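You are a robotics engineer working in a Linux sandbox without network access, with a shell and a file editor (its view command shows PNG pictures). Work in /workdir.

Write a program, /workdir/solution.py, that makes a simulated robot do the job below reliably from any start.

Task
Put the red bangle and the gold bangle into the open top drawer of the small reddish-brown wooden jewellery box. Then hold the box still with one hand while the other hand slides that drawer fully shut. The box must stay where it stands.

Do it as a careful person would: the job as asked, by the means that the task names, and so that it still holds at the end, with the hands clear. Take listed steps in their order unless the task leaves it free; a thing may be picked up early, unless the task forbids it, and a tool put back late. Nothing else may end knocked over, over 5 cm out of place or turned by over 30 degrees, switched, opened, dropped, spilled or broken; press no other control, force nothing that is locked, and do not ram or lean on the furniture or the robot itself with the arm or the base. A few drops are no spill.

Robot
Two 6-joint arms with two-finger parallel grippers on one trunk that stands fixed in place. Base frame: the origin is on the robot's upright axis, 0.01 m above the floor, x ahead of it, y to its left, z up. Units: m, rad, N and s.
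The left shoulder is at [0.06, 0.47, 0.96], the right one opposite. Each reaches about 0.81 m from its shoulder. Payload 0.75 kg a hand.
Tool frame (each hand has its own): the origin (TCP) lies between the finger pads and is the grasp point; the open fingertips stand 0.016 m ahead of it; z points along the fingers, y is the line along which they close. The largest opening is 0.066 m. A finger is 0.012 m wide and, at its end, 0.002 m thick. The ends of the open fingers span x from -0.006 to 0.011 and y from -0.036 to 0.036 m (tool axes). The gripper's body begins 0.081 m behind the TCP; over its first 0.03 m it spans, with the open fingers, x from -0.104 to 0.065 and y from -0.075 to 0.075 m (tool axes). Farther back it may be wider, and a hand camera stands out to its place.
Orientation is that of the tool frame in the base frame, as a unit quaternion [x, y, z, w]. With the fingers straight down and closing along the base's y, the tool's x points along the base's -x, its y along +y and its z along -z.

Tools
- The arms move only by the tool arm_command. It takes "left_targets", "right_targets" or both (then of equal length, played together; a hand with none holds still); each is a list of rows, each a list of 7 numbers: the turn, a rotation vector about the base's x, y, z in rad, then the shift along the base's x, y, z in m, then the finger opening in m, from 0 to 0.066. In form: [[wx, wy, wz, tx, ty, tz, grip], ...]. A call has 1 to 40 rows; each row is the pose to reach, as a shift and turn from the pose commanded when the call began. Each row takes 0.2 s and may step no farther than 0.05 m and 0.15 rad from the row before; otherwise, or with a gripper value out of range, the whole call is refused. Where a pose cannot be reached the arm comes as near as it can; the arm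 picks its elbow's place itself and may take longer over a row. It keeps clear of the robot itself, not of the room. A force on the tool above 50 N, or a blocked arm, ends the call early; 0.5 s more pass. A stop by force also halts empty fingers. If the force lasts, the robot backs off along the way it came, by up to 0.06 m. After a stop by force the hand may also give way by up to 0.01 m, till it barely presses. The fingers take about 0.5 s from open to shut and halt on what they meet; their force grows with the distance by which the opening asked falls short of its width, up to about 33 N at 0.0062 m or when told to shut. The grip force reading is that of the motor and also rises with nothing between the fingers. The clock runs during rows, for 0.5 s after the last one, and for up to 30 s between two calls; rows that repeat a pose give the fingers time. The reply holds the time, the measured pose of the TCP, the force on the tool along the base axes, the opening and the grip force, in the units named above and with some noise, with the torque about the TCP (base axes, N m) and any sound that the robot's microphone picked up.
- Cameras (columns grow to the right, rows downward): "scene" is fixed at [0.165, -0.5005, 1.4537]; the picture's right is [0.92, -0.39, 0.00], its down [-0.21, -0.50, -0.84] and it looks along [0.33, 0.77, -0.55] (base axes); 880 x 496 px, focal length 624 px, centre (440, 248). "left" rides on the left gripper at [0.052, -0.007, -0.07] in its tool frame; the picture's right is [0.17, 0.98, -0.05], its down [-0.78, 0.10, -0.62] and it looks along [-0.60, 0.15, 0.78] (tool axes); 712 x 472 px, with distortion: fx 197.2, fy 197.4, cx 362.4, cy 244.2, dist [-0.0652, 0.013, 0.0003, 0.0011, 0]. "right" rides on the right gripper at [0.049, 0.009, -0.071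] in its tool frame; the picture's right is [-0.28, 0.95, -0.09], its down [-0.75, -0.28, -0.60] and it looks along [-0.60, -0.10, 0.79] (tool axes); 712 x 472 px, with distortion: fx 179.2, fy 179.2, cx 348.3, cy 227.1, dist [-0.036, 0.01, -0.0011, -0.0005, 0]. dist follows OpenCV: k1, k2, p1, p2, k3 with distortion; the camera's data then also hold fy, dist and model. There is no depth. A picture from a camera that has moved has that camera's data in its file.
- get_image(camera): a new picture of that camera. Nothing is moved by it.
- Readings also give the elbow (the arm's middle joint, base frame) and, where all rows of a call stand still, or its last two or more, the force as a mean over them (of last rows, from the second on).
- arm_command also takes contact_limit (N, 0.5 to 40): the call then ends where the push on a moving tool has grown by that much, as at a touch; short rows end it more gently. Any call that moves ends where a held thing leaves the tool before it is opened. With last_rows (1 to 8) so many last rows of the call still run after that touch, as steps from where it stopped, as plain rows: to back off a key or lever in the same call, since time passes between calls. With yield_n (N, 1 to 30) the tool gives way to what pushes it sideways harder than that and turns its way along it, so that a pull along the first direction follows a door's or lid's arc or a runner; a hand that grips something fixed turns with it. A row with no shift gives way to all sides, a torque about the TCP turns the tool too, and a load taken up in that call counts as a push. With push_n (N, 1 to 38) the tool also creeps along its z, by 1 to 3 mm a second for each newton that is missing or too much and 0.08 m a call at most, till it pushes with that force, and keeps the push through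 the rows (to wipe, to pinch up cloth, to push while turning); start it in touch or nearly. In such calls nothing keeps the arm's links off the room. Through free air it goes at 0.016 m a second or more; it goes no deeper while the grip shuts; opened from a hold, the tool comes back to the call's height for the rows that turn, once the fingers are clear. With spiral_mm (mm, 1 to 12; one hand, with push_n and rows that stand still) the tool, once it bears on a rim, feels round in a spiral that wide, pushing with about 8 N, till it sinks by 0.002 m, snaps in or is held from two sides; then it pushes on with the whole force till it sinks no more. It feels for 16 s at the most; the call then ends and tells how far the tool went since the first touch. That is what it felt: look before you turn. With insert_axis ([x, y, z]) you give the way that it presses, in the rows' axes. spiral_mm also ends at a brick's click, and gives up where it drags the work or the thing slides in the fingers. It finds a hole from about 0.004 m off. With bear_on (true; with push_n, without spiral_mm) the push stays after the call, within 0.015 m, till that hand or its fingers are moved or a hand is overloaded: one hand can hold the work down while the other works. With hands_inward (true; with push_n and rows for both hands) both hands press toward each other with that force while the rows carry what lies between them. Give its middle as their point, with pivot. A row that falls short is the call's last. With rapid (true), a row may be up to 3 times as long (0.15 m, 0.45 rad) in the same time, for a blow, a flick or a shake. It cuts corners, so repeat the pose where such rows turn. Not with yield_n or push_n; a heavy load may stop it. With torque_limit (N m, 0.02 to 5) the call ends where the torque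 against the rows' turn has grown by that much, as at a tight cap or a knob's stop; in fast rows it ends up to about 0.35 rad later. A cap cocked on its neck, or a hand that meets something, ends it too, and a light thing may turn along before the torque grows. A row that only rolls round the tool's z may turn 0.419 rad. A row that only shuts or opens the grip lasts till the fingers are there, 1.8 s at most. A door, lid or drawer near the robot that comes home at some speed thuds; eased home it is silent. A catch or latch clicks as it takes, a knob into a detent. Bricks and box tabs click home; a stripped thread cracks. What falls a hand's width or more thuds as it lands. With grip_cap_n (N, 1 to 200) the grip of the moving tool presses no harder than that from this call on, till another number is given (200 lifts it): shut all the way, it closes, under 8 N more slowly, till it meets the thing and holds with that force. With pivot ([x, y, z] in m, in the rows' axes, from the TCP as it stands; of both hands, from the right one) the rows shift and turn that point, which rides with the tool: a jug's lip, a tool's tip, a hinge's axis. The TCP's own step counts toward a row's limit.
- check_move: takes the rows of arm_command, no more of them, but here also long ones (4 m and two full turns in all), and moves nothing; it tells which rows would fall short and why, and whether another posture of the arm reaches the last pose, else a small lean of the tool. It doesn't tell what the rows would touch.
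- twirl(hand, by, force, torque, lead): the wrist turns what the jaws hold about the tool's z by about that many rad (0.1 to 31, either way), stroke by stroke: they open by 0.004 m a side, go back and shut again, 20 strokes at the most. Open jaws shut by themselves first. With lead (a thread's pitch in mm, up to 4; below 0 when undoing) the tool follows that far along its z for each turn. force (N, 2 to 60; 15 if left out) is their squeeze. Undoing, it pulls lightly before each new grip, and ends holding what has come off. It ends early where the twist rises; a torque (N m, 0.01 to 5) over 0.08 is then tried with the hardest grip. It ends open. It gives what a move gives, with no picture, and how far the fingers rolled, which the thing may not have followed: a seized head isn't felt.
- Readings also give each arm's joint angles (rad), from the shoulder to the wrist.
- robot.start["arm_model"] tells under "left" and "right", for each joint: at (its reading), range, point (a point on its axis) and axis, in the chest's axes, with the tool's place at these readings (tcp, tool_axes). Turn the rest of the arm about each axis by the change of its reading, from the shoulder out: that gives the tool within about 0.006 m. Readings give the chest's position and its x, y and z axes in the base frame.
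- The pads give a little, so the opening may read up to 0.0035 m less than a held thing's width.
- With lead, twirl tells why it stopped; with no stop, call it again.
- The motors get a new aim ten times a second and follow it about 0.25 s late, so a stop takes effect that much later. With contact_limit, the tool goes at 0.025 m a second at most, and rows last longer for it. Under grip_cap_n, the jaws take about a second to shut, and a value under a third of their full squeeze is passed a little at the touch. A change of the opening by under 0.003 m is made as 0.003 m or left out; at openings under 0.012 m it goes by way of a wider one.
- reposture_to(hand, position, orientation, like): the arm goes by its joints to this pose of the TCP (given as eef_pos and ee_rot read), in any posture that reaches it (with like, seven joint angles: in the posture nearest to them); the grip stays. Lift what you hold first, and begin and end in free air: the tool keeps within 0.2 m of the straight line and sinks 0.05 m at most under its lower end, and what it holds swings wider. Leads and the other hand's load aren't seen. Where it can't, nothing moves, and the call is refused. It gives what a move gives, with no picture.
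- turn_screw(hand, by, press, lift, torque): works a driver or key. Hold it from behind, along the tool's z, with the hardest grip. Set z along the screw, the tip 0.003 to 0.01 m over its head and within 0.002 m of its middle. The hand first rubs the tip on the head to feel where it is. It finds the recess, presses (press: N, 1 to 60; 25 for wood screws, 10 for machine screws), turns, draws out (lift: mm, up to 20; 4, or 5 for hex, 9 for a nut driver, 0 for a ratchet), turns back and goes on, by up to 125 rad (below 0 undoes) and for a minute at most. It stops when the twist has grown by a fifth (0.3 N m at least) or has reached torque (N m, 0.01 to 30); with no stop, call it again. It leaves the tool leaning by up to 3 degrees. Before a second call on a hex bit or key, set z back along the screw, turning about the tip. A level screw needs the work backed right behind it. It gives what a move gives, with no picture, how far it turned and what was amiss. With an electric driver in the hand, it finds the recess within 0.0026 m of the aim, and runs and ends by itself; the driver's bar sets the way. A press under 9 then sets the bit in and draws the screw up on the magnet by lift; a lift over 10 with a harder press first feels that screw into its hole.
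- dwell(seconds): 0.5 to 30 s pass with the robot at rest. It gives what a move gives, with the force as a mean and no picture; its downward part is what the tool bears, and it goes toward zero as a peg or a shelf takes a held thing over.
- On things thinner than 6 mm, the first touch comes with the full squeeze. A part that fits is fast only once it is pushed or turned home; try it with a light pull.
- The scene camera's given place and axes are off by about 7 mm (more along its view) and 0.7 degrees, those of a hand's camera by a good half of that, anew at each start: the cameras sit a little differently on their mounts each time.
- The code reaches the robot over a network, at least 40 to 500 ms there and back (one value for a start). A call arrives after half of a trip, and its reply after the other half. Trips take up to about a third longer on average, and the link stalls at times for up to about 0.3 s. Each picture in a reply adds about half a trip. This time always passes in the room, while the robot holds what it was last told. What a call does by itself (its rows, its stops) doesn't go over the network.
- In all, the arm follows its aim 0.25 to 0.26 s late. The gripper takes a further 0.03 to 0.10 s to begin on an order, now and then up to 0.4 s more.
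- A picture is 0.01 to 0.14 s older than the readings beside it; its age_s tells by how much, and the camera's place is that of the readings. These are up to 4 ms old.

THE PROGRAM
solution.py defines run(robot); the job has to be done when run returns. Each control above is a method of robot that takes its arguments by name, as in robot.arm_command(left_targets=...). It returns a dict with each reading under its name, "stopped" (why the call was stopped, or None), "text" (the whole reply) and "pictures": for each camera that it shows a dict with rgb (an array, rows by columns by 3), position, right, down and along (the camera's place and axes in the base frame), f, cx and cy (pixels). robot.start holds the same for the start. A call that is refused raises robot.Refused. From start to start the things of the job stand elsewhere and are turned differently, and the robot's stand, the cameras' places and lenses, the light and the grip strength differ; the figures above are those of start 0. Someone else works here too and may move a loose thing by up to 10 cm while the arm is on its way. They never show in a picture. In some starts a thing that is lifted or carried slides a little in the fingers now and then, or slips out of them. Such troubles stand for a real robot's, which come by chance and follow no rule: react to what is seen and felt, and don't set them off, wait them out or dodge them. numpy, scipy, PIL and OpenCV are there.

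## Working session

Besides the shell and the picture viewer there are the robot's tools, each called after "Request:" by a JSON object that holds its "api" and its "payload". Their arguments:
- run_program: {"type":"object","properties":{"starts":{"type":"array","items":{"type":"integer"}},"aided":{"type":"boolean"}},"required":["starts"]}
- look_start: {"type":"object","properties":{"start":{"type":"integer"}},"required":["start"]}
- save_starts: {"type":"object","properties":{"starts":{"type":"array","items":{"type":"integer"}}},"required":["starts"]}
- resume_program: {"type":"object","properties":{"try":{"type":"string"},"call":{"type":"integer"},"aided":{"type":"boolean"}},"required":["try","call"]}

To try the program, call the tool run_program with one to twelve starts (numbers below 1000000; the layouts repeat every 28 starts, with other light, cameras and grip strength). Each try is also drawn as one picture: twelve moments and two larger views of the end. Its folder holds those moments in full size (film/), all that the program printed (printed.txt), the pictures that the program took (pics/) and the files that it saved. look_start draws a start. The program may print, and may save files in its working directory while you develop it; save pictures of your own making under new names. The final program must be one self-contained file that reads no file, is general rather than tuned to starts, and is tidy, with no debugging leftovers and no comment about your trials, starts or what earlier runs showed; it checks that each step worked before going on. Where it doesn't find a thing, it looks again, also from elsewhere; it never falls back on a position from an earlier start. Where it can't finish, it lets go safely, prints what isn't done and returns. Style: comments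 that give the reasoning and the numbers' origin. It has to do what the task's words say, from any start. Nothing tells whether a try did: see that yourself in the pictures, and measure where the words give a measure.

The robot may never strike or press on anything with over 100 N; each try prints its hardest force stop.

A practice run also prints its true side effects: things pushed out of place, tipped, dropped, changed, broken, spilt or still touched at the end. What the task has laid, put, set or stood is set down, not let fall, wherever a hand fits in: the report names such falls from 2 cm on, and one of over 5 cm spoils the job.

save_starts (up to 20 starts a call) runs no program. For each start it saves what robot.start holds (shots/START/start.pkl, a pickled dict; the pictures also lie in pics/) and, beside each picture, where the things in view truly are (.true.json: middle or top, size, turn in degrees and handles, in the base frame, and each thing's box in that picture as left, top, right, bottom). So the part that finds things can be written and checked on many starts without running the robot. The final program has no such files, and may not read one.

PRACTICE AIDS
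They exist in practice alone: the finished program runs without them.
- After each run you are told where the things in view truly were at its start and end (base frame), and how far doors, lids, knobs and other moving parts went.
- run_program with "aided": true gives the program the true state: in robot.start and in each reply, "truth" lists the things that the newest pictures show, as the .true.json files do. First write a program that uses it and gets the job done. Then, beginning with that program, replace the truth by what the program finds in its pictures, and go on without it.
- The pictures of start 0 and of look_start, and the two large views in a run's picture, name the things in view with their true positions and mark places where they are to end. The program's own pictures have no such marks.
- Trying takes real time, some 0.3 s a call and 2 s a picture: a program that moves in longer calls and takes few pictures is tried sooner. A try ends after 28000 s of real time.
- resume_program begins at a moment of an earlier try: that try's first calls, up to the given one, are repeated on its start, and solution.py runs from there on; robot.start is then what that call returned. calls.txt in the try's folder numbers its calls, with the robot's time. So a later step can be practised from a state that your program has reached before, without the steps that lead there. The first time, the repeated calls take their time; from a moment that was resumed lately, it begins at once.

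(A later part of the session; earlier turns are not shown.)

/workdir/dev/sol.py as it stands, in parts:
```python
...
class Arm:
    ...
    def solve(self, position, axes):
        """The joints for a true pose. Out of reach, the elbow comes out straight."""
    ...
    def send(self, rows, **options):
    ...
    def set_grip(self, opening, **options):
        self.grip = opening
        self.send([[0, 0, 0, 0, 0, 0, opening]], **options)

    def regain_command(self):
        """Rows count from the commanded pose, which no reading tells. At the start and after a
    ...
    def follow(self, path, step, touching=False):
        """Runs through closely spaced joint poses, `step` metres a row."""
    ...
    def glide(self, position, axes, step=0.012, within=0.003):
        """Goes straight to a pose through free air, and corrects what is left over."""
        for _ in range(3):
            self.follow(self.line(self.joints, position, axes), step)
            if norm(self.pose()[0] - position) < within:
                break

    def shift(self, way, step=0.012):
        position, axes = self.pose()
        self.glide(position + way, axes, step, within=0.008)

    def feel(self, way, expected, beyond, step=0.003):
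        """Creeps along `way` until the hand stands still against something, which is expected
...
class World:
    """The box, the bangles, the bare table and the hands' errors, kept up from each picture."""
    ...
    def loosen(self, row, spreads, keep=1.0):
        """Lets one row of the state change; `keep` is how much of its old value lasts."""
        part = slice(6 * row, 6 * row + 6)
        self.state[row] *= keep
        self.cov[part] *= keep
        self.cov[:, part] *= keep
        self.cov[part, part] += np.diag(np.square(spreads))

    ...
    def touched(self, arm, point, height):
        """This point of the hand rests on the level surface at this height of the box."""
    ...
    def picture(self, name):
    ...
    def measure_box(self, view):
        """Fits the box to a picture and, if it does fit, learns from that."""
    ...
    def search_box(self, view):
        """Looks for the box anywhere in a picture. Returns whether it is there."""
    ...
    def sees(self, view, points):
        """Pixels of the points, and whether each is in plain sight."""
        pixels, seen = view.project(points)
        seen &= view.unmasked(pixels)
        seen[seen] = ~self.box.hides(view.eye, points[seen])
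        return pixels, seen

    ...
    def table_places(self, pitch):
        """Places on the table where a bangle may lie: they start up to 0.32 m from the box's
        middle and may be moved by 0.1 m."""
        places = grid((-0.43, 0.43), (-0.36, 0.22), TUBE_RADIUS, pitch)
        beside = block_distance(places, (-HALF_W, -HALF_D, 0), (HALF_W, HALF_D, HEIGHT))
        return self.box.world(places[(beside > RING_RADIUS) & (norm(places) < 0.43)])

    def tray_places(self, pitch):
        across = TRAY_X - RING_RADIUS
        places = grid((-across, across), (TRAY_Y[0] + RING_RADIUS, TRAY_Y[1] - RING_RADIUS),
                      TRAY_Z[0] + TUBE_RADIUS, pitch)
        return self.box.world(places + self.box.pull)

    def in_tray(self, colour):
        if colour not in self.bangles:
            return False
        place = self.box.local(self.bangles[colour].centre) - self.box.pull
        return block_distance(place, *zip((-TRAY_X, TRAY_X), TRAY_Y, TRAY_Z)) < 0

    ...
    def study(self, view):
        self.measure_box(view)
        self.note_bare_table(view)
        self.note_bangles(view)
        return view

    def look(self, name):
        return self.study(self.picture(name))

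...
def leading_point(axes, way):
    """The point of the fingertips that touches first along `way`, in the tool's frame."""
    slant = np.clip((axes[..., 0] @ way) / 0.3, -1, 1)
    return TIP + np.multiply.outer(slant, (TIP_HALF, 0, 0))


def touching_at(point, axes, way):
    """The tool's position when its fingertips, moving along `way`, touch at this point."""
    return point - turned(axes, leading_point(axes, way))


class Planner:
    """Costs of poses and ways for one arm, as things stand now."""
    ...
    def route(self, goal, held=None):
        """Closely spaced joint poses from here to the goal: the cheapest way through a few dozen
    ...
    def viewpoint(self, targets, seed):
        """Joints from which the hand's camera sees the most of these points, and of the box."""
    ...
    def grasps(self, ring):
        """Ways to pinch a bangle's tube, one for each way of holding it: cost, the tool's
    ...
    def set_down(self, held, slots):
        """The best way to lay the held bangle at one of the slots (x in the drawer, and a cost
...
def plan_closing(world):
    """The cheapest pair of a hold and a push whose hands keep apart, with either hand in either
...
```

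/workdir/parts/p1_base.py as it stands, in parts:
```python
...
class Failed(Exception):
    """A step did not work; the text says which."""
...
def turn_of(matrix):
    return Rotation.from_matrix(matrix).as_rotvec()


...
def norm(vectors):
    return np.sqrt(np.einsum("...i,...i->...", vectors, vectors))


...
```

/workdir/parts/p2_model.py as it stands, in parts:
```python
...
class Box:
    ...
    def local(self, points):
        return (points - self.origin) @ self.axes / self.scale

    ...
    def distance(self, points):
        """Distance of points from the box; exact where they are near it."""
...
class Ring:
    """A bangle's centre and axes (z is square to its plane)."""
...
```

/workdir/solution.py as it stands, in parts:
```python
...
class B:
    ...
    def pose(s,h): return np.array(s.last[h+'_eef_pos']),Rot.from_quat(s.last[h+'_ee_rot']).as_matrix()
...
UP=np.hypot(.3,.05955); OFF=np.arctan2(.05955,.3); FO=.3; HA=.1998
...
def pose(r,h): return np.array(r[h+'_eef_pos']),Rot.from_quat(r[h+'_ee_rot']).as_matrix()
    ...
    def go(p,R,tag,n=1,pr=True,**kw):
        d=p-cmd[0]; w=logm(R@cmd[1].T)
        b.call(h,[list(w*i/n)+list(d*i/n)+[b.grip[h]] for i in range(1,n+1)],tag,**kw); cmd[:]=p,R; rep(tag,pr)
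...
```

```bash
cd /workdir && cat > parts/p8_task.py <<'EOF'
# ---------------------------------------------------------------- the job

SLOT_X = 0.039       # the bangles lie side by side, each about 6 mm from a side of the drawer
HOLD_FORCE = 15      # N on the box's top, about twice its weight
SHUT_WITHIN = 0.002  # what a close picture can tell of the drawer's travel


class Job:
    def __init__(self, robot):
        self.world = World(robot)
        self.arms = list(self.world.arms.values())
        self.drawer_shut = False

    # Getting about and looking

    def travel(self, arm, goal, held=None):
        arm.regain_command()
        arm.follow(Planner(self.world, arm).route(goal, held), 0.025)

    def park(self, arm):
        if norm(arm.joints - arm.home) > 0.2:
            self.travel(arm, arm.home)

    def look_at(self, arm, targets, seed=0):
        self.park(self.world.other(arm))
        self.travel(arm, Planner(self.world, arm).viewpoint(targets, seed))
        return self.world.look(arm.hand)

    def nearest_arm(self, point):
        return min(self.arms, key=lambda arm: norm(arm.shoulder - point))

    def find_box(self):
        """With both hands at home, out of the scene camera's way, looks for the box; failing
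        that, with each hand's camera turned toward the work in steps."""
        world = self.world
        lookouts = [(None, 0)] + [(arm, angle) for angle in (0.8, 0.3, 1.2) for arm in self.arms]
        for arm, angle in lookouts:
            if arm:
                goal = arm.home + (-np.sign(arm.shoulder[1]) * angle, 0, 0, 0, -0.4, 0)
                arm.follow(np.linspace(arm.joints, goal, 200), 0.025)
            view = world.picture(arm.hand if arm else "scene")
            if world.search_box(view) and world.study(view).shows_box:
                return
        world.box = None
        raise Failed("the jewellery box is nowhere in sight")

    def survey(self):
        """Each hand looks twice at its side of the table and at the box, from a safe distance.
        That fixes the box's size and shows how each hand is bent."""
        for arm in self.arms:
            for seed in range(2):
                box = self.world.box
                places = self.world.table_places(0.03)
                places = places[norm(places - box.origin) < (0.33, 0.22)[seed]]
                near = norm(places - arm.shoulder)
                self.look_at(arm, places[near < np.median(near)], seed)

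    def find_bangle(self, colour):
        """Where the bangle lies. If that isn't known, looks in turn at what is not yet seen."""
        world = self.world
        unseen = world.table_places(0.025)
        for seed in range(10):
            if colour in world.bangles or len(unseen) == 0:
                break
            first = unseen[norm(unseen - world.box.world((0, -0.1, 0))).argmin()]
            patch = norm(unseen - first) < 0.16
            view = self.look_at(self.nearest_arm(first), unseen[patch], seed)
            missed = ~world.sees(view, unseen)[1] | (norm(unseen - view.eye) > 0.5)
            unseen = unseen[missed & (norm(unseen - first) > 0.04)]
        if colour not in world.bangles:
            raise Failed(f"the {colour} bangle is nowhere in sight")
        return world.bangles[colour]

    # The bangles

    def slots(self, colour):
        """The two places in the drawer, each with a cost: a bangle takes the side on which it
        lay, or the side that the other one has left free."""
        world = self.world
        for other in COLOURS:
            if other != colour and world.in_tray(other):
                side = np.sign(world.box.local(world.bangles[other].centre)[0])
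                return [(-side * SLOT_X, 0), (side * SLOT_X, 30)]
        side = -1 if colour == "red" else 1
        return [(side * SLOT_X, 0), (-side * SLOT_X, 3)]

    def plan_grasp(self, colour):
        """The arm and grasp that cost the least together with the set-down that they allow."""
        best, least = None, BARRED
        for arm in self.arms:
            planner = Planner(self.world, arm)
            for cost, position, axes, held in planner.grasps(self.world.bangles[colour]):
                if cost < least:
                    cost += planner.set_down(held, self.slots(colour))[0]
                if cost < least:
                    best, least = (arm, position, axes, held), cost
        if best is None:
            raise Failed(f"no hand can take the {colour} bangle to the drawer")
        return best

    def approach(self, colour):
        """Brings a hand's open fingers just above the bangle, which may be moved meanwhile."""
        world = self.world
        for _ in range(5):
            ring = self.find_bangle(colour)
            arm, position, axes, held = self.plan_grasp(colour)
            self.park(world.other(arm))
            arm.grip = PINCH_OPEN
            self.travel(arm, arm.solve(position + HOVER * UP, axes))
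            for height in (0.03, STANDOFF):
                seen = world.look(arm.hand).bangles.get(colour)
                if seen is None or norm(seen.centre - ring.centre) > 0.015:
                    break
                arm.glide(seen.centre - axes @ held.centre + height * UP, axes)
            else:
                return arm, held
        raise Failed(f"the hand did not get over the {colour} bangle")

    def pick(self, colour):
        """Pinches the bangle with the fingertips on the table, and lifts it."""
        arm, held = self.approach(colour)
        position, axes = arm.pose()
        tip = position + axes @ leading_point(axes, -UP)
        height = tip[2] - self.world.box.table
        went = arm.feel(-UP, height, 0.015)
        if went is None or went < height - 0.012:
            raise Failed("the fingertips did not meet the table")
        position, axes = arm.pose()
        self.world.touched(arm, position + axes @ leading_point(axes, -UP), 0)
        arm.set_grip(0)
        self.check_grip(arm, colour)
        arm.shift(HOVER * UP)
        return arm, held

    def check_grip(self, arm, colour):
        if not 0.002 < arm.opening < 0.013:  # the tube is about 8 mm thick, and the pads give
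            raise Failed(f"the fingers don't hold the {colour} bangle")

    def see_held(self, arm, colour, held):
        """How the bangle sits in the fingers now; it may have slid or turned in them."""
        self.check_grip(arm, colour)
        view = self.world.picture(arm.hand)
        self.world.measure_box(view)
        position, axes = arm.pose()
        ring = Ring(position + axes @ held.centre, axes @ held.axes)
        pinch = position + axes @ (TIP - TUBE_RADIUS * UP)
        ring, score, _ = refine_ring(view, self.world.box, ring, pinch, 0.003, 0.12)
        if score < 0.4:
            return held
        return Ring((ring.centre - position) @ axes, axes.T @ ring.axes)

    def put_in(self, arm, colour, held):
        """Carries the bangle over the drawer, lowers it until it touches, and lets go."""
        world = self.world
        del world.bangles[colour]
        for _ in range(4):
            held = self.see_held(arm, colour, held)
            cost, path, axes = Planner(world, arm).set_down(held, self.slots(colour))
            if cost >= BARRED:
                raise Failed(f"the {colour} bangle cannot go into the drawer as it is held")
            if norm(arm.pose()[0] - path[0]) < 0.025 and norm(turn_of(arm.pose()[1].T @ axes)) < 0.3:
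                break
            self.travel(arm, arm.solve(path[0], axes), held)
        for position in path[:3]:
            arm.glide(position, axes, step=0.008, within=0.0025)
        if arm.feel(-UP, arm.pose()[0][2] - path[3][2], 0.01) is None:
            raise Failed(f"the {colour} bangle did not meet the drawer's floor")
        position, axes = arm.pose()
        world.bangles[colour] = Ring(position + axes @ held.centre)
        arm.set_grip(RELEASE_OPEN)
        arm.shift(0.016 * UP, step=0.008)
        world.look(arm.hand)
        arm.glide(path[0], axes, within=0.01)
        world.look(arm.hand)

    # The drawer

    def bring_to(self, arm, point, axes, way):
        """Brings the shut fingertips just before a point of the box, by a look from close by."""
        def before(distance):
            return touching_at(self.world.box.world(point), axes, way) - distance * way

        arm.grip = 0
        self.travel(arm, arm.solve(before(0.03), axes))
        self.world.measure_box(self.world.picture(arm.hand))
        arm.glide(before(STANDOFF), axes)
        return (before(0) - arm.pose()[0]) @ way

    def shut_drawer(self):
        world = self.world
        (holder, top, hold_axes), (pusher, front, push_axes) = plan_closing(world)
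        gap = self.bring_to(holder, top, hold_axes, -UP)
        if holder.feel(-UP, gap, 0.012) is None:
            raise Failed("the holding hand did not meet the box's top")
        holder.send([[0, 0, 0, 0, 0, 0, 0]] * 8, push_n=HOLD_FORCE, bear_on=True, insert_axis=[0, 0, -1])
        holder.command_known = False
        way = world.box.axes[:, 1]
        gap = self.bring_to(pusher, front, push_axes, way)
        stroke = gap + world.box.travel * world.box.scale
        position, axes = pusher.pose()
        for share in np.linspace(0, 1, 6)[1:]:
            pusher.glide(position + share * (stroke - 0.012) * way, axes, step=0.006)
        pusher.feel(way, stroke - (pusher.pose()[0] - position) @ way, 0.008)
        pusher.shift(-0.04 * way)
        world.state[BOX, 5] = 0
        world.loosen(BOX, (0.003, 0.003, 0, 0.02, 0, 0.01))
        world.measure_box(world.picture(pusher.hand))
        holder.shift(0.05 * UP)
        self.drawer_shut = world.box.travel < SHUT_WITHIN

    # All of it

    def recover(self):
        for arm in self.arms:
            if norm(arm.joints - arm.home) > 0.2:
                arm.shift(0.04 * UP)

    def do(self):
        world = self.world
        for arm in self.arms:
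            arm.regain_command()
            arm.glide(*arm.pose(arm.home), step=0.03, within=0.02)
        self.find_box()
        self.survey()
        for _ in range(5):
            todo = [colour for colour in COLOURS if not world.in_tray(colour)]
            if not todo:
                break
            try:
                arm, held = self.pick(todo[0])
                self.put_in(arm, todo[0], held)
            except Failed as trouble:
                print(trouble)
                self.recover()
        self.look_at(arm, world.tray_places(0.02))
        for arm in self.arms:
            self.park(arm)
        world.look("scene")
        self.shut_drawer()
        for arm in self.arms:
            self.park(arm)


def run(robot):
    Job(robot).do()
EOF
cat > dev/hooks.py <<'EOF'


# ======== development instrumentation (not part of the final program)
import pickle as _pk, time as _time, traceback as _tb, copy as _copy, functools as _ft
_LOG = []; _TXT = []; _S = {'n': 0, 't': 0, 'truth': {}, 'depth': 0}
def _say(*a): _TXT.append('%3d %5.1f ' % (_S['n'], _S['t']) + ' '.join(str(x) for x in a))
def _f(v, k=1000, d=0): return '[' + ' '.join(('%.' + str(d) + 'f') % (x * k) for x in np.ravel(v)) + ']'
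def _truebox():
    T = _S['truth']
    if 'jewelry chest' not in T or 'jewelry chest top drawer' not in T: return None
    b, d = T['jewelry chest'], T['jewelry chest top drawer']
    k = sum(b['size']) / (.197 + .146 + .191)
    if 'yaw0' not in _S:
        h = np.array(d['handles'][0]) - b['centre']; _S['yaw0'] = (np.arctan2(h[0], -h[1]) - np.radians(b['yaw'])) / 2
    return np.array([*b['centre'][:2], b['foot_top_z'][0], np.radians(b['yaw']) + _S['yaw0'], k, d['now'] / k])
def _note(r):
    for t in r.get('truth') or []: _S['truth'][t['name']] = t
    if r.get('truth'): _S['bangles'] = [t for t in r['truth'] if t['name'] == 'bangle']
class _Spy:
    def __init__(s, r): s._r = r; s.start = r.start; s.Refused = r.Refused; _note(r.start); _LOG.append((0, 'start', {}, s._strip(r.start)))
    def _strip(s, r):
        r = dict(r); r['pictures'] = {k: {a: b for a, b in p.items() if a != 'rgb'} for k, p in r.get('pictures', {}).items()}; return r
    def __getattr__(s, name):
        def call(**k):
            _S['n'] += 1
            try: r = getattr(s._r, name)(**k)
            except s.Refused as e: _say('REFUSED', name, e); raise
            _S['t'] = r.get('time', _S['t']); _note(r); _LOG.append((_S['n'], name, k, s._strip(r)))
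            odd = [x for x in r if not x.startswith(('left_', 'right_', 'chest')) and x not in ('stopped', 'text', 'time', 'pictures', 'truth')]
            if r.get('stopped') or odd and name != 'get_image': _say('!!', name, r.get('stopped'), {x: r[x] for x in odd})
            return r
        return call
def _wrap(cls, name, after=None, before=None):
    old = getattr(cls, name)
    @_ft.wraps(old)
    def new(*a, **k):
        n0 = _S['n']
        if before: before(*a, **k)
        out = old(*a, **k)
        _S['calls'] = _S['n'] - n0
        if after: after(out, *a, **k)
        return out
    setattr(cls, name, new)
def _force(a): return _f(a.readings[a.hand + '_wrist_force'], 1)
_fit = fit_box
def fit_box(*a):
    _S['fit'] = _fit(*a); return _S['fit']
_among = rings_among
def rings_among(view, box, *a):
    out = _among(view, box, *a)
    _say('   rings', *['%s %.2f/%.2f' % (_f(box.local(r.centre)), s, c) for r, s, c in out if s > .4]); return out
def _mb(out, w, view):
    tb = _truebox(); f = _S['fit']
    _say('view', view.name, 'ok' if view.shows_box else 'NO', '%.2f' % f[2], f[3], 'boxerr', _f((w.state[0] - (0 if tb is None else tb)) * [1e3, 1e3, 1e3, 57.3, 100, 1e3], 1, 1),
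         'cam', _f(view.error * ([57.3] * 3 + [1e3] * 3), 1, 1), 'true bangles', *[_f(w.box.local(np.array(t['centre']))) + 't%d' % t['tilt'] for t in _S.get('bangles', [])])
    _LOG.append((_S['n'], 'view', {'name': view.name}, dict(state=w.state.copy(), error=view.error, fit=f, ok=view.shows_box, pivot=view.pivot, frame=view.frame, mask=cv2.imencode('.png', view.robot_mask)[1], tb=tb, bangles=_S.get('bangles'), joints={h: a.joints for h, a in w.arms.items()}, opening={h: a.opening for h, a in w.arms.items()})))
_wrap(World, 'measure_box', _mb)
_wrap(World, 'touched', None, lambda w, a, p, h: _say('touched gap %.1f' % (1e3 * (p[2] - w.box.world(h * UP)[2]))))
def _fo(out, a, path, *r, **k):
    _LOG.append((_S['n'], 'follow', {'hand': a.hand, **k}, dict(aim=path[-1], first=path[0], joints=a.joints, command=a.command, side=a.side.copy(), bias=a.bias.copy())))
    _S.setdefault('errs', []).append(_f(a.pose()[0] - a.pose(path[-1])[0]) + (_force(a) if k.get('touching') else ''))
def _errs(): return ''.join(_S.pop('errs', []))
_wrap(Arm, 'follow', _fo)
_wrap(Arm, 'glide', lambda o, a, p, *r, **k: _say('  glide', a.hand, _errs(), 'F', _force(a)))
_wrap(Arm, 'feel', lambda o, a, way, e, *r, **k: _say('  feel', a.hand, 'exp %.1f' % (e * 1e3), 'went', o and '%.1f' % (o * 1e3), _errs()))
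_wrap(Arm, 'set_grip', lambda o, a, g, **k: _say('  grip', a.hand, g, a.opening, a.readings[a.hand + '_finger_force']))
_wrap(Job, 'travel', lambda o, j, a, *r, **k: _say('  travel', a.hand, _errs(), 'q', _f(a.joints, 1, 2), 'bias', _f(a.bias), 'open', a.opening))
def _sh(o, j, a, c, held):
    p, R = a.pose(); b = j.world.box
    _say('held', _f(held.centre, d=1), '->', _f(o.centre, d=1), 'tilt %.0f' % np.degrees(np.arccos(np.clip(o.axes[:, 2] @ held.axes[:, 2], -1, 1))), 'at', _f(b.local(p + R @ o.centre)), 'score %.2f/%.2f' % _S['ref'][1:], 'open', a.opening)
    _LOG.append((_S['n'], 'held', {}, dict(centre=p + R @ o.centre, axes=R @ o.axes, prior=(p + R @ held.centre, R @ held.axes), pose=(p, R))))
_ref = refine_ring
def refine_ring(*a, **k):
    _S['ref'] = _ref(*a, **k); return _S['ref']
_wrap(Job, 'see_held', _sh)
for _n in ('find_box', 'survey', 'pick', 'put_in', 'shut_drawer', 'recover'):
    _wrap(Job, _n, None, (lambda n: lambda j, *a, **k: _say('==', n, *[x for x in a if isinstance(x, str)]))(_n))
_print = print
def print(*a): _say('PRINT', *a); _print(*a)
_run = run
def run(robot):
    t0, c0 = _time.time(), _time.process_time()
    try: _run(_Spy(robot))
    except Exception: print(_tb.format_exc()[-900:])
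    _say('real %.0f cpu %.0f' % (_time.time() - t0, _time.process_time() - c0))
    open('log.txt', 'w').write('\n'.join(_TXT) + '\n'); _pk.dump(_LOG, open('log.pkl', 'wb'))
EOF
cat > dev/build.sh <<'EOF'
#!/bin/bash
cd /workdir
if [ "$1" = final ]; then cat parts/p*.py > solution.py; else cat parts/p*.py dev/hooks.py > solution.py; fi
python -B -c "import solution" && wc -l solution.py
EOF
chmod +x dev/build.sh; dev/build.sh
```

```text
1575 solution.py
```

Request:
{"api": "run_program", "payload": {"starts": [10], "aided": true}}

```text
start 10: the program ran to its end; ended at 201 s after 120 calls; force stops 0; side effects: none; picture: runs/006_start10/film.png
truly, at the start (base frame, m): bangle middle [0.351, 0.156, 0.777], turned -33.0 degrees; jewels drawer4 top [0.461, -0.076, 0.92], turned -43.0 degrees; bangle middle [0.622, -0.2, 0.777], turned -7.0 degrees; jewelry chest middle [0.53, -0.002, 0.869], turned -43.0 degrees; jewelry chest top drawer middle [0.449, -0.089, 0.927], slid to 0.0983 (shut 0.0, open 0.098); finger ring middle [0.392, -0.07, 0.923], turned -42.0 degrees; finger ring middle [0.427, -0.101, 0.923], turned -44.0 degrees; finger ring middle [0.466, -0.129, 0.923], turned -40.0 degrees
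truly, at the end (base frame, m): bangle middle [0.511, 0.028, 0.924], turned -5.0 degrees; bangle middle [0.571, -0.017, 0.927], turned -29.0 degrees; jewelry chest middle [0.538, 0.003, 0.869], turned -38.0 degrees; jewelry chest top drawer middle [0.525, -0.013, 0.927], slid to 0.0 (shut 0.0, open 0.098); finger ring middle [0.466, 0.002, 0.923], turned -38.0 degrees; finger ring middle [0.504, -0.026, 0.923], turned -39.0 degrees; finger ring middle [0.547, -0.05, 0.923], turned -37.0 degrees; jewelry chest third drawer middle [0.525, -0.013, 0.885], slid to 0.0 (shut 0.0, open 0.098); jewelry chest second drawer middle [0.525, -0.013, 0.842], slid to 0.0001 (shut 0.0, open 0.098); jewelry chest bottom drawer middle [0.525, -0.013, 0.799], slid to 0.0002 (shut 0.0, open 0.098); alarm clock middle [0.584, 0.276, 0.846], turned -44.0 degrees; television plug middle [0.86, 0.126, 0.917], turned -46.0 degrees; television cord middle [0.87, -0.011, 0.807]
truly, parts that move: jewelry chest top drawer slides from 0 (shut) to 98 (open) mm: 98.3 at the start, -0 to 98.3 on the way, 0 at the end; bureau top left drawer slides from 0 (shut) to 318 (open) mm: 0 at the start, 0 to 0 on the way, 0 at the end; jewelry chest third drawer slides from 0 (shut) to 98 (open) mm: 0 at the start, 0 to 0 on the way, 0 at the end; jewelry chest second drawer slides from 0 (shut) to 98 (open) mm: 0 at the start, 0 to 0.1 on the way, 0.1 at the end; jewelry chest bottom drawer slides from 0 (shut) to 98 (open) mm: 0 at the start, 0 to 0.2 on the way, 0.2 at the end
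 run
    Job(robot).do()
    ~~~~~~~~~~~~~^^
  File "solution.py", line 1483, in do
    self.shut_drawer()
    ~~~~~~~~~~~~~~~~^^
  File "solution.py", line 1528, in new
    out = old(*a, **k)
  File "solution.py", line 1452, in shut_drawer
    holder.shift(0.05 * UP)
    ~~~~~~~~~~~~^^^^^^^^^^^
  File "solution.py", line 744, in shift
    self.glide(position + way, axes, step, within=0.008)
    ~~~~~~~~~~^^^^^^^^^^^^^^^^^^^^^^^^^^^^^^^^^^^^^^^^^^
  File "solution.py", line 1528, in new
    out = old(*a, **k)
  File "solution.py", line 738, in glide
    self.follow(self.line(self.joints, position, axes), step)
    ~~~~~~~~~~~^^^^^^^^^^^^^^^^^^^^^^^^^^^^^^^^^^^^^^^^^^^^^^
  File "solution.py", line 1528, in new
    out = old(*a, **k)
  File "solution.py", line 724, in follow
    raise Failed(f"something holds the {self.hand} arm back")
<run_path>.Failed: something holds the left arm back
```

```bash
cd /workdir && cut -c1-260 runs/006_start10/log.txt
```

```text
  2   4.3 !! arm_command None {"left joints allow a turn about the tool's z of": [2.967, -2.967]}
  2   4.3   glide left [-4 -2 2] F [3 -1 -5]
  4   8.5 !! arm_command None {"right joints allow a turn about the tool's z of": [2.967, -2.967]}
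  4   8.5   glide right [-3 2 -0] F [2 1 -5]
  4   8.5 == find_box
  5   8.5 view scene ok 0.70 212 boxerr [-9.3 7.8 -7.5 0.4 -0.6 0.7] cam [0.0 -0.0 0.0 -0.0 0.1 -0.1] true bangles [-227 -4 12]t0 [214 -83 12]t0
  5   8.5    rings [203 -84 4] 0.94/-0.35 [-238 -4 4] 0.78/0.51 [264 132 4] 0.41/-0.06
  5   8.5 == survey
  6  15.2 !! arm_command None {"left joints allow a turn about the tool's z of": [3.84, -2.269]}
  6  15.2   travel left [3 1 -6] q [-1.03 0.22 1.98 0.24 0.46 -0.79] bias [-1 -9 4 1 -6 -4] open 0.066
  7  15.2 view left ok 0.59 84 boxerr [-5.5 3.2 -3.5 0.5 -0.8 0.5] cam [-0.8 1.4 -0.0 4.2 2.6 1.6] true bangles [-233 -3 8]t0 [208 -83 8]t0
  7  15.2    rings [-241 -3 4] 0.98/1.18 [199 -62 3] 0.60/-0.03 [185 -75 4] 0.58/0.10 [230 -102 4] 0.55/-0.03
  8  17.5 !! arm_command None {"left joints allow a turn about the tool's z of": [3.665, -2.269]}
  8  17.5   travel left [-2 3 -3] q [-0.97 0.29 1.73 0.32 0.81 -0.71] bias [-3 -6 -9 4 -4 -9] open 0.066
  9  17.5 view left ok 0.46 90 boxerr [-5.2 1.6 -2.9 0.5 -0.8 0.4] cam [-0.7 1.3 0.2 4.4 2.4 2.8] true bangles [-234 -2 7]t0 [207 -82 7]t0
  9  17.5    rings [-241 -2 3] 0.83/1.05 [-36 -246 3] 0.45/-0.04 [-55 -254 4] 0.41/0.09 [-22 -282 4] 0.41/-0.00
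 10  22.6 !! arm_command None {"left joints allow a turn about the tool's z of": [2.967, -2.967]}
 10  22.6   travel left [-4 -1 5] q [-0.01 -0.23 1.44 0.00 1.91 -0.01] bias [6 17 -9 1 -3 1] open 0.066
 11  26.3 !! arm_command None {"right joints allow a turn about the tool's z of": [3.316, -2.618]}
 11  26.3   travel right [3 -1 -4] q [0.44 0.32 1.48 0.17 1.17 -0.32] bias [-3 -2 -8 -1 4 -2] open 0.066
 12  26.3 view right ok 0.58 84 boxerr [-4.1 2.2 -2.5 0.5 -0.8 0.1] cam [1.2 0.7 -0.9 1.8 0.2 0.4] true bangles [-235 -3 7]t0 [206 -84 7]t0
 12  26.3    rings [209 -80 4] 0.91/-0.31 [-216 -21 3] 0.66/0.84
 13  29.9 !! arm_command None {"right joints allow a turn about the tool's z of": [3.491, -2.618]}
 13  29.9   travel right [2 -0 3] q [0.94 0.18 1.69 0.15 0.90 -0.41] bias [-3 3 -2 11 1 -3] open 0.066
 14  29.9 view right ok 0.53 107 boxerr [-4.6 2.9 -2.2 0.2 -0.9 0.7] cam [-0.8 0.8 0.5 3.9 2.2 1.0] true bangles [-234 -4 6]t0 [208 -83 6]t0
 14  29.9    rings [-238 -9 3] 0.93/0.63 [201 -87 4] 0.90/-0.36
 14  29.9 == pick red
 15  35.3 !! arm_command None {"right joints allow a turn about the tool's z of": [4.887, -1.047]}
 16  39.3 !! arm_command None {"right joints allow a turn about the tool's z of": [5.585, -0.524]}
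 16  39.3   travel right [-0 -1 -4] q [1.18 1.17 0.66 -0.32 0.83 -2.52] bias [-3 -2 -5 9 4 4] open 0.0361
 17  39.3 view right NO 0.70 13 boxerr [-4.6 2.9 -2.2 0.2 -0.9 0.7] cam [-0.3 -0.0 0.0 -0.6 1.1 0.7] true bangles [-234 -4 6]t0 [208 -83 6]t0
 17  39.3    rings [-237 -2 4] 0.92/1.15
 18  41.0 !! arm_command None {"right joints allow a turn about the tool's z of": [5.585, -0.524]}
 18  41.0   glide right [1 0 2] F [-11 -25 3]
 19  41.0 view right NO 0.76 12 boxerr [-4.6 2.9 -2.2 0.2 -0.9 0.7] cam [-0.3 -0.0 0.0 -0.6 1.1 0.7] true bangles [-234 -4 6]t0 [208 -83 6]t0
 19  41.0    rings [-237 -2 4] 0.90/1.17
 20  43.0 !! arm_command None {"right joints allow a turn about the tool's z of": [5.411, -0.524]}
 20  43.0   glide right [1 -1 -2] F [-5 -15 5]
 21  43.9 !! arm_command None {"right joints allow a turn about the tool's z of": [5.411, -0.524]}
 22  44.9 !! arm_command None {"right joints allow a turn about the tool's z of": [5.411, -0.524]}
 23  45.9 !! arm_command None {"right joints allow a turn about the tool's z of": [5.411, -0.524]}
 24  46.8 !! arm_command None {"right joints allow a turn about the tool's z of": [5.411, -0.524]}
 25  47.8 !! arm_command None {"right joints allow a turn about the tool's z of": [5.411, -0.524]}
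 26  48.8 !! arm_command None {"right joints allow a turn about the tool's z of": [5.411, -0.524]}
 26  48.8   feel right exp 9.8 went 8.2 [-0 -0 0][-4 -10 5][-0 0 1][-1 -4 6][0 1 3][2 5 6][-0 -0 3][-5 -10 7][0 -0 6][-4 -8 9][1 -0 10][-7 -14 12]
 26  48.8 touched gap 1.6
 27  50.0 !! arm_command None {"right joints allow a turn about the tool's z of": [5.411, -0.524]}
 27  50.0   grip right 0 0.0057 33.1
 28  52.3 !! arm_command None {"right joints allow a turn about the tool's z of": [5.585, -0.524]}
 28  52.3   glide right [-2 -3 -2] F [2 3 -9]
 28  52.3 == put_in red
 29  52.3 view right ok 0.55 25 boxerr [-3.6 2.7 -1.9 0.1 -0.9 0.7] cam [0.1 -0.5 0.2 -3.3 -1.8 0.6] true bangles [-226 -6 54]t1 [207 -83 6]t0
 29  52.3 held [0.0 -29.6 12.8] -> [1.7 -29.3 16.2] tilt 8 at [-234 -4 49] score 0.81/0.94 open 0.0057
 30  57.7 !! arm_command None {"right joints allow a turn about the tool's z of": [3.491, -2.618]}
 31  62.5 !! arm_command None {"right joints allow a turn about the tool's z of": [1.396, -4.712]}
 32  67.0 !! arm_command None {"right joints allow a turn about the tool's z of": [0.524, -5.585]}
 32  67.0   travel right [3 2 6] q [0.70 0.43 1.42 0.42 0.65 2.53] bias [2 2 -5 -2 5 -2] open 0.0057
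 33  67.0 view right ok 0.72 67 boxerr [-3.2 3.3 -1.7 0.2 -0.8 0.6] cam [1.1 -0.4 0.3 -4.2 -3.5 0.3] true bangles [-29 -124 223]t10 [207 -84 6]t0
 33  67.0 held [1.7 -29.3 16.2] -> [0.7 -30.3 16.8] tilt 3 at [-39 -122 219] score 0.81/0.88 open 0.0057
 34  68.5 !! arm_command None {"right joints allow a turn about the tool's z of": [0.524, -5.411]}
 34  68.5   glide right [-1 1 1] F [16 12 1]
 35  70.8 !! arm_command None {"right joints allow a turn about the tool's z of": [0.524, -5.411]}
 36  72.2 !! arm_command None {"right joints allow a turn about the tool's z of": [0.524, -5.411]}
 37  73.6 !! arm_command None {"right joints allow a turn about the tool's z of": [0.524, -5.411]}
 37  73.6   glide right [-2 1 -3][1 -3 -4][-1 0 3] F [3 1 -6]
 38  76.0 !! arm_command None {"right joints allow a turn about the tool's z of": [0.698, -5.411]}
 39  77.5 !! arm_command None {"right joints allow a turn about the tool's z of": [0.524, -5.411]}
 40  78.7 !! arm_command None {"right joints allow a turn about the tool's z of": [0.698, -5.411]}
 40  78.7   glide right [1 2 -1][1 0 3][-1 -1 -0] F [5 4 0]
 41  79.9 !! arm_command None {"right joints allow a turn about the tool's z of": [0.698, -5.411]}
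 42  80.9 !! arm_command None {"right joints allow a turn about the tool's z of": [0.698, -5.411]}
 43  81.8 !! arm_command None {"right joints allow a turn about the tool's z of": [0.698, -5.411]}
 43  81.8   feel right exp 8.7 went 3.8 [0 1 0][-2 -3 6][1 1 3][-0 -1 8][1 1 5][2 1 10]
 44  83.8 !! arm_command None {"right joints allow a turn about the tool's z of": [0.524, -5.411]}
 44  83.8   grip right 0.017 0.0168 0.1
 45  86.0 !! arm_command None {"right joints allow a turn about the tool's z of": [0.524, -5.411]}
 45  86.0   glide right [-2 -1 -0] F [1 1 -11]
 46  86.0 view right ok 0.81 47 boxerr [-3.3 3.4 -1.6 0.2 -0.8 2.0] cam [1.1 -0.3 0.4 -3.9 -3.5 0.3] true bangles [-32 -95 153]t0 [207 -84 6]t0
 46  86.0    rings
 47  88.6 !! arm_command None {"right joints allow a turn about the tool's z of": [0.524, -5.585]}
 47  88.6   glide right [3 -1 1] F [12 11 -3]
 48  88.6 view right ok 0.74 67 boxerr [-3.4 3.4 -1.6 0.2 -0.8 1.7] cam [1.2 -0.4 0.5 -4.2 -3.2 0.0] true bangles [-32 -94 153]t0 [207 -83 6]t0
 48  88.6    rings
 48  88.6 == pick gold
 49  93.7 !! arm_command None {"right joints allow a turn about the tool's z of": [1.222, -4.712]}
 49  93.7   travel right [2 2 -1] q [0.38 1.14 0.63 0.27 1.29 1.71] bias [0 -0 -5 2 12 4] open 0.0357
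 50  93.7 view right NO 0.00 0 boxerr [-3.4 3.4 -1.6 0.2 -0.8 1.7] cam [1.3 0.2 0.2 0.0 -3.7 0.9] true bangles [-32 -94 153]t0 [207 -83 6]t0
 50  93.7    rings [202 -83 3] 0.89/-0.61 [251 -285 4] 0.43/-0.30 [50 -260 5] 0.41/0.20
 51  95.5 !! arm_command None {"right joints allow a turn about the tool's z of": [1.222, -4.712]}
 51  95.5   glide right [-3 -1 -0] F [-28 -10 0]
 52  95.5 view right NO 0.00 0 boxerr [-3.4 3.4 -1.6 0.2 -0.8 1.7] cam [1.3 0.2 0.2 0.0 -3.7 1.0] true bangles [-32 -94 153]t0 [207 -83 6]t0
 52  95.5    rings [202 -83 3] 0.89/-0.59
 53  97.2 !! arm_command None {"right joints allow a turn about the tool's z of": [1.222, -4.712]}
 54  98.4 !! arm_command None {"right joints allow a turn about the tool's z of": [1.222, -4.712]}
 54  98.4   glide right [3 0 2][-0 -1 -1] F [-7 -2 -3]
 55  99.6 !! arm_command None {"right joints allow a turn about the tool's z of": [1.222, -4.712]}
 56 100.5 !! arm_command None {"right joints allow a turn about the tool's z of": [1.222, -4.712]}
 57 101.5 !! arm_command None {"right joints allow a turn about the tool's z of": [1.222, -4.712]}
 58 102.5 !! arm_command None {"right joints allow a turn about the tool's z of": [1.222, -4.712]}
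 59 103.4 !! arm_command None {"right joints allow a turn about the tool's z of": [1.222, -4.712]}
 59 103.4   feel right exp 10.1 went 10.4 [-1 0 -2][-17 -7 3][-1 0 1][-1 -1 5][-2 -0 -1][-15 -7 6][-2 -0 2][-3 -4 7][-2 -0 5][-21 -9 9]
 59 103.4 touched gap -0.3
 60 104.6 !! arm_command None {"right joints allow a turn about the tool's z of": [1.222, -4.712]}
 60 104.6   grip right 0 0.0057 33.0
 61 107.0 !! arm_command None {"right joints allow a turn about the tool's z of": [1.222, -4.712]}
 61 107.0   glide right [-3 -1 -2] F [2 1 -9]
 61 107.0 == put_in gold
 62 107.0 view right NO 0.00 0 boxerr [-3.4 3.4 -1.6 0.2 -0.8 1.7] cam [1.3 0.2 0.2 0.1 -3.6 0.9] true bangles [-32 -94 153]t0 [204 -85 55]t0
 62 107.0 held [-0.5 29.6 12.4] -> [1.3 32.3 12.4] tilt 2 at [200 -83 51] score 0.85/-0.59 open 0.0055
 63 112.0 !! arm_command None {"right joints allow a turn about the tool's z of": [0.349, -5.585]}
 63 112.0   travel right [0 2 1] q [0.71 0.60 1.04 0.14 1.21 2.63] bias [-1 -3 -3 6 -1 -3] open 0.0055
 64 112.0 view right ok 0.78 64 boxerr [-3.6 3.6 -1.9 0.2 -0.8 1.3] cam [1.6 -0.4 0.1 -3.4 -3.7 0.2] true bangles [-32 -94 153]t0 [42 -123 216]t1
 64 112.0 held [1.3 32.3 12.4] -> [1.0 32.4 14.3] tilt 2 at [38 -122 214] score 0.86/-1.47 open 0.0055
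 65 114.1 !! arm_command None {"right joints allow a turn about the tool's z of": [0.349, -5.585]}
 66 115.2 !! arm_command None {"right joints allow a turn about the tool's z of": [0.349, -5.585]}
 67 116.4 !! arm_command None {"right joints allow a turn about the tool's z of": [0.349, -5.585]}
 67 116.4   glide right [0 1 2][-3 -2 0][1 1 -4] F [-14 -13 -4]
 68 118.2 !! arm_command None {"right joints allow a turn about the tool's z of": [0.349, -5.585]}
 69 119.1 !! arm_command None {"right joints allow a turn about the tool's z of": [0.349, -5.585]}
 70 120.3 !! arm_command None {"right joints allow a turn about the tool's z of": [0.349, -5.585]}
 70 120.3   glide right [0 1 2][0 0 -3][-1 -3 0] F [-9 -9 -6]
 71 122.3 !! arm_command None {"right joints allow a turn about the tool's z of": [0.349, -5.585]}
 72 123.3 !! arm_command None {"right joints allow a turn about the tool's z of": [0.349, -5.585]}
 73 124.3 !! arm_command None {"right joints allow a turn about the tool's z of": [0.349, -5.585]}
 73 124.3   glide right [0 1 3][1 2 1][-0 -2 -0] F [-1 0 3]
 74 125.3 !! arm_command None {"right joints allow a turn about the tool's z of": [0.349, -5.585]}
 75 126.3 !! arm_command None {"right joints allow a turn about the tool's z of": [0.349, -5.585]}
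 76 127.2 !! arm_command None {"right joints allow a turn about the tool's z of": [0.349, -5.585]}
 77 128.2 !! arm_command None {"right joints allow a turn about the tool's z of": [0.349, -5.585]}
 78 129.2 !! arm_command None {"right joints allow a turn about the tool's z of": [0.349, -5.585]}
 79 130.2 !! arm_command None {"right joints allow a turn about the tool's z of": [0.349, -5.585]}
 79 130.2   feel right exp 8.7 went 5.6 [1 1 1][4 4 9][2 1 4][4 4 11][2 1 5][4 6 11][2 2 7][8 8 15][3 3 10][8 8 17][3 4 12][5 6 18]
 80 132.6 !! arm_command None {"right joints allow a turn about the tool's z of": [0.349, -5.585]}
 80 132.6   grip right 0.017 0.0166 0.0
 81 135.0 !! arm_command None {"right joints allow a turn about the tool's z of": [0.349, -5.585]}
 81 135.0   glide right [-2 -2 0] F [-1 -0 -10]
 82 135.0 view right ok 0.69 70 boxerr [-3.9 3.4 -1.8 0.2 -0.8 4.0] cam [1.6 -0.7 0.3 -3.2 -3.3 0.6] true bangles [-32 -91 153]t0 [44 -89 156]t5
 82 135.0    rings
 83 137.5 !! arm_command None {"right joints allow a turn about the tool's z of": [0.349, -5.585]}
 83 137.5   glide right [2 -1 1] F [15 15 1]
 84 137.5 view right ok 0.64 64 boxerr [-4.0 3.5 -1.8 0.2 -0.8 4.0] cam [1.8 -0.7 0.2 -3.6 -3.3 0.5] true bangles [-32 -91 153]t0 [44 -89 156]t5
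 84 137.5    rings
 85 143.1 !! arm_command None {"right joints allow a turn about the tool's z of": [2.269, -3.665]}
 85 143.1   travel right [-2 2 -2] q [1.02 0.62 0.81 -0.20 1.24 0.72] bias [-1 -7 5 -3 -15 1] open 0.0166
 86 143.1 view right ok 0.44 141 boxerr [-4.3 3.2 -1.5 0.1 -0.9 3.2] cam [0.5 1.5 0.5 1.6 -1.7 -2.6] true bangles [-32 -91 153]t0 [44 -89 156]t5
 86 143.1    rings
 87 149.0 !! arm_command None {"right joints allow a turn about the tool's z of": [2.967, -2.967]}
 87 149.0   travel right [-2 -1 2] q [-0.00 -0.23 1.44 -0.00 1.90 -0.00] bias [2 12 -2 -1 -4 4] open 0.0166
 88 149.0 view scene ok 0.63 212 boxerr [-4.6 3.3 -1.7 0.2 -0.9 3.0] cam [-0.1 -0.1 0.2 -1.0 0.9 -3.8] true bangles [-31 -91 153]t0 [45 -89 156]t5
 88 149.0    rings [264 132 4] 0.42/-0.05
 88 149.0 == shut_drawer
 89 157.1 !! arm_command None {"left joints allow a turn about the tool's z of": [2.967, -2.967]}
 89 157.1   travel left [4 0 -13] q [-0.85 0.76 0.84 -0.01 1.01 0.00] bias [-1 -6 -7 7 4 -3] open 0.0
 90 157.1 view left ok 0.52 50 boxerr [-4.6 3.3 -1.9 0.3 -0.9 2.8] cam [1.2 1.0 -0.1 5.3 0.9 1.1] true bangles [-32 -91 153]t0 [44 -89 156]t5
 91 158.7 !! arm_command None {"left joints allow a turn about the tool's z of": [2.967, -2.967]}
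 92 160.3 !! arm_command None {"left joints allow a turn about the tool's z of": [2.967, -2.967]}
 93 161.6 !! arm_command None {"left joints allow a turn about the tool's z of": [2.967, -2.967]}
 93 161.6   glide left [1 -1 5][-1 1 -3][-0 -1 -3] F [0 -1 -5]
 94 162.6 !! arm_command None {"left joints allow a turn about the tool's z of": [2.967, -2.967]}
 95 163.6 !! arm_command None {"left joints allow a turn about the tool's z of": [2.967, -2.967]}
 96 164.6 !! arm_command None {"left joints allow a turn about the tool's z of": [2.967, -2.967]}
 97 165.6 !! arm_command None {"left joints allow a turn about the tool's z of": [2.967, -2.967]}
 98 166.5 !! arm_command None {"left joints allow a turn about the tool's z of": [2.967, -2.967]}
 98 166.5   feel left exp 8.7 went 6.1 [0 -0 0][14 -15 4][0 -1 1][5 -5 1][0 -0 3][6 -7 5][1 -1 6][9 -11 13][2 -2 9][3 -4 11]
 99 168.9 !! arm_command None {"left joints allow a turn about the tool's z of": [2.967, -2.967]}
100 172.7 !! arm_command None {"right joints allow a turn about the tool's z of": [1.396, -4.538]}
101 176.3 !! arm_command None {"right joints allow a turn about the tool's z of": [0.175, -5.76]}
101 176.3   travel right [-2 -1 -11] q [1.04 0.51 2.15 -2.27 1.04 2.76] bias [-3 -5 -5 -11 8 7] open 0.0
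102 176.3 view right NO 0.31 83 boxerr [-4.6 3.3 -1.9 0.3 -0.9 2.8] cam [1.0 -0.1 0.2 -2.5 -3.0 -1.4] true bangles [-31 -92 153]t0 [44 -89 156]t5 [-33 -17 25]t0
103 178.1 !! arm_command None {"right joints allow a turn about the tool's z of": [0.175, -5.76]}
103 178.1   glide right [-0 -0 -1] F [-8 -9 4]
104 179.7 !! arm_command None {"right joints allow a turn about the tool's z of": [0.349, -5.76]}
104 179.7   glide right [1 0 0] F [-7 -9 5]
105 181.2 !! arm_command None {"right joints allow a turn about the tool's z of": [0.349, -5.76]}
105 181.2   glide right [-0 -1 -1] F [-8 -10 5]
106 182.8 !! arm_command None {"right joints allow a turn about the tool's z of": [0.349, -5.585]}
106 182.8   glide right [1 0 -1] F [-9 -9 4]
107 184.4 !! arm_command None {"right joints allow a turn about the tool's z of": [0.349, -5.585]}
107 184.4   glide right [-0 -1 1] F [-9 -11 4]
108 185.9 !! arm_command None {"right joints allow a turn about the tool's z of": [0.349, -5.585]}
108 185.9   glide right [1 -0 1] F [-9 -11 4]
109 186.9 !! arm_command None {"right joints allow a turn about the tool's z of": [0.349, -5.585]}
110 187.9 !! arm_command None {"right joints allow a turn about the tool's z of": [0.524, -5.585]}
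111 188.8 !! arm_command None {"right joints allow a turn about the tool's z of": [0.524, -5.585], 'heard': 'thud'}
112 189.8 !! arm_command None {"right joints allow a turn about the tool's z of": [0.524, -5.585]}
113 190.8 !! arm_command None {"right joints allow a turn about the tool's z of": [0.524, -5.585]}
114 191.9 !! arm_command None {"right joints allow a turn about the tool's z of": [0.524, -5.585]}
115 192.8 !! arm_command None {"right joints allow a turn about the tool's z of": [0.524, -5.585]}
116 193.8 !! arm_command None {"right joints allow a turn about the tool's z of": [0.524, -5.585]}
116 193.8   feel right exp 11.7 went None [-0 1 -0][-8 -11 4][-1 1 -1][-9 -11 5][-2 0 -0][-12 -14 6][-2 -2 -1][-20 -20 7][-1 -3 -1][-19 -21 6][0 -5 -1][-20 -23 6][1 -6 0][-21 -23 6][1 -6 0][-21 -24 7]
117 195.8 !! arm_command None {"right joints allow a turn about the tool's z of": [0.349, -5.585]}
117 195.8   glide right [-0 1 6] F [9 12 -8]
118 195.8 view right NO 0.33 59 boxerr [-12.6 -1.7 -1.9 -4.7 -0.9 0.0] cam [1.0 0.0 0.2 -2.2 -2.9 -1.4] true bangles [-29 10 153]t0 [46 17 156]t5
119 198.6 !! arm_command None {"left joints allow a turn about the tool's z of": [2.967, -2.967]}
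120 200.6 !! arm_command None {"left joints allow a turn about the tool's z of": [2.967, -2.967]}
120 200.6 PRINT  run
    Job(robot).do()
    ~~~~~~~~~~~~~^^
  File "solution.py", line 1483, in do
    self.shut_drawer()
    ~~~~~~~~~~~~~~~~^^
  File "solution.py", line 1528, in new
    out = old(*a, **k)
  File "solution.py", line 1452, in shut_drawer
    holder.shift(0.05 * UP)
    ~~~~~~~~~~~~^^^^^^^^^^^
  File "solution.py", line 744, in shift
    self.glide(position + way, axes, step, within=0.008)
    ~~~~~~~~~~^^^^^^^^^^^^^^^^^^^^^^^^^^^^^^^^^^^^^^^^^^
  File "solution.py", line 1528, in new
    out = old(*a, **k)
  File "solution.py", line 738, in glide
    self.follow(self.line(self.joints, position, axes), step)
    ~~~~~~~~~~~^^^^^^^^^^^^^^^^^^^^^^^^^^^^^^^^^^^^^^^^^^^^^^
  File "solution.py", line 1528, in new
    out = old(*a, **k)
  File "solution.py", line 724, in follow
    raise Failed(f"something holds the {self.hand} arm back")
<run_path>.Failed: something holds the left arm back

120 200.6 real 379 cpu 11
```

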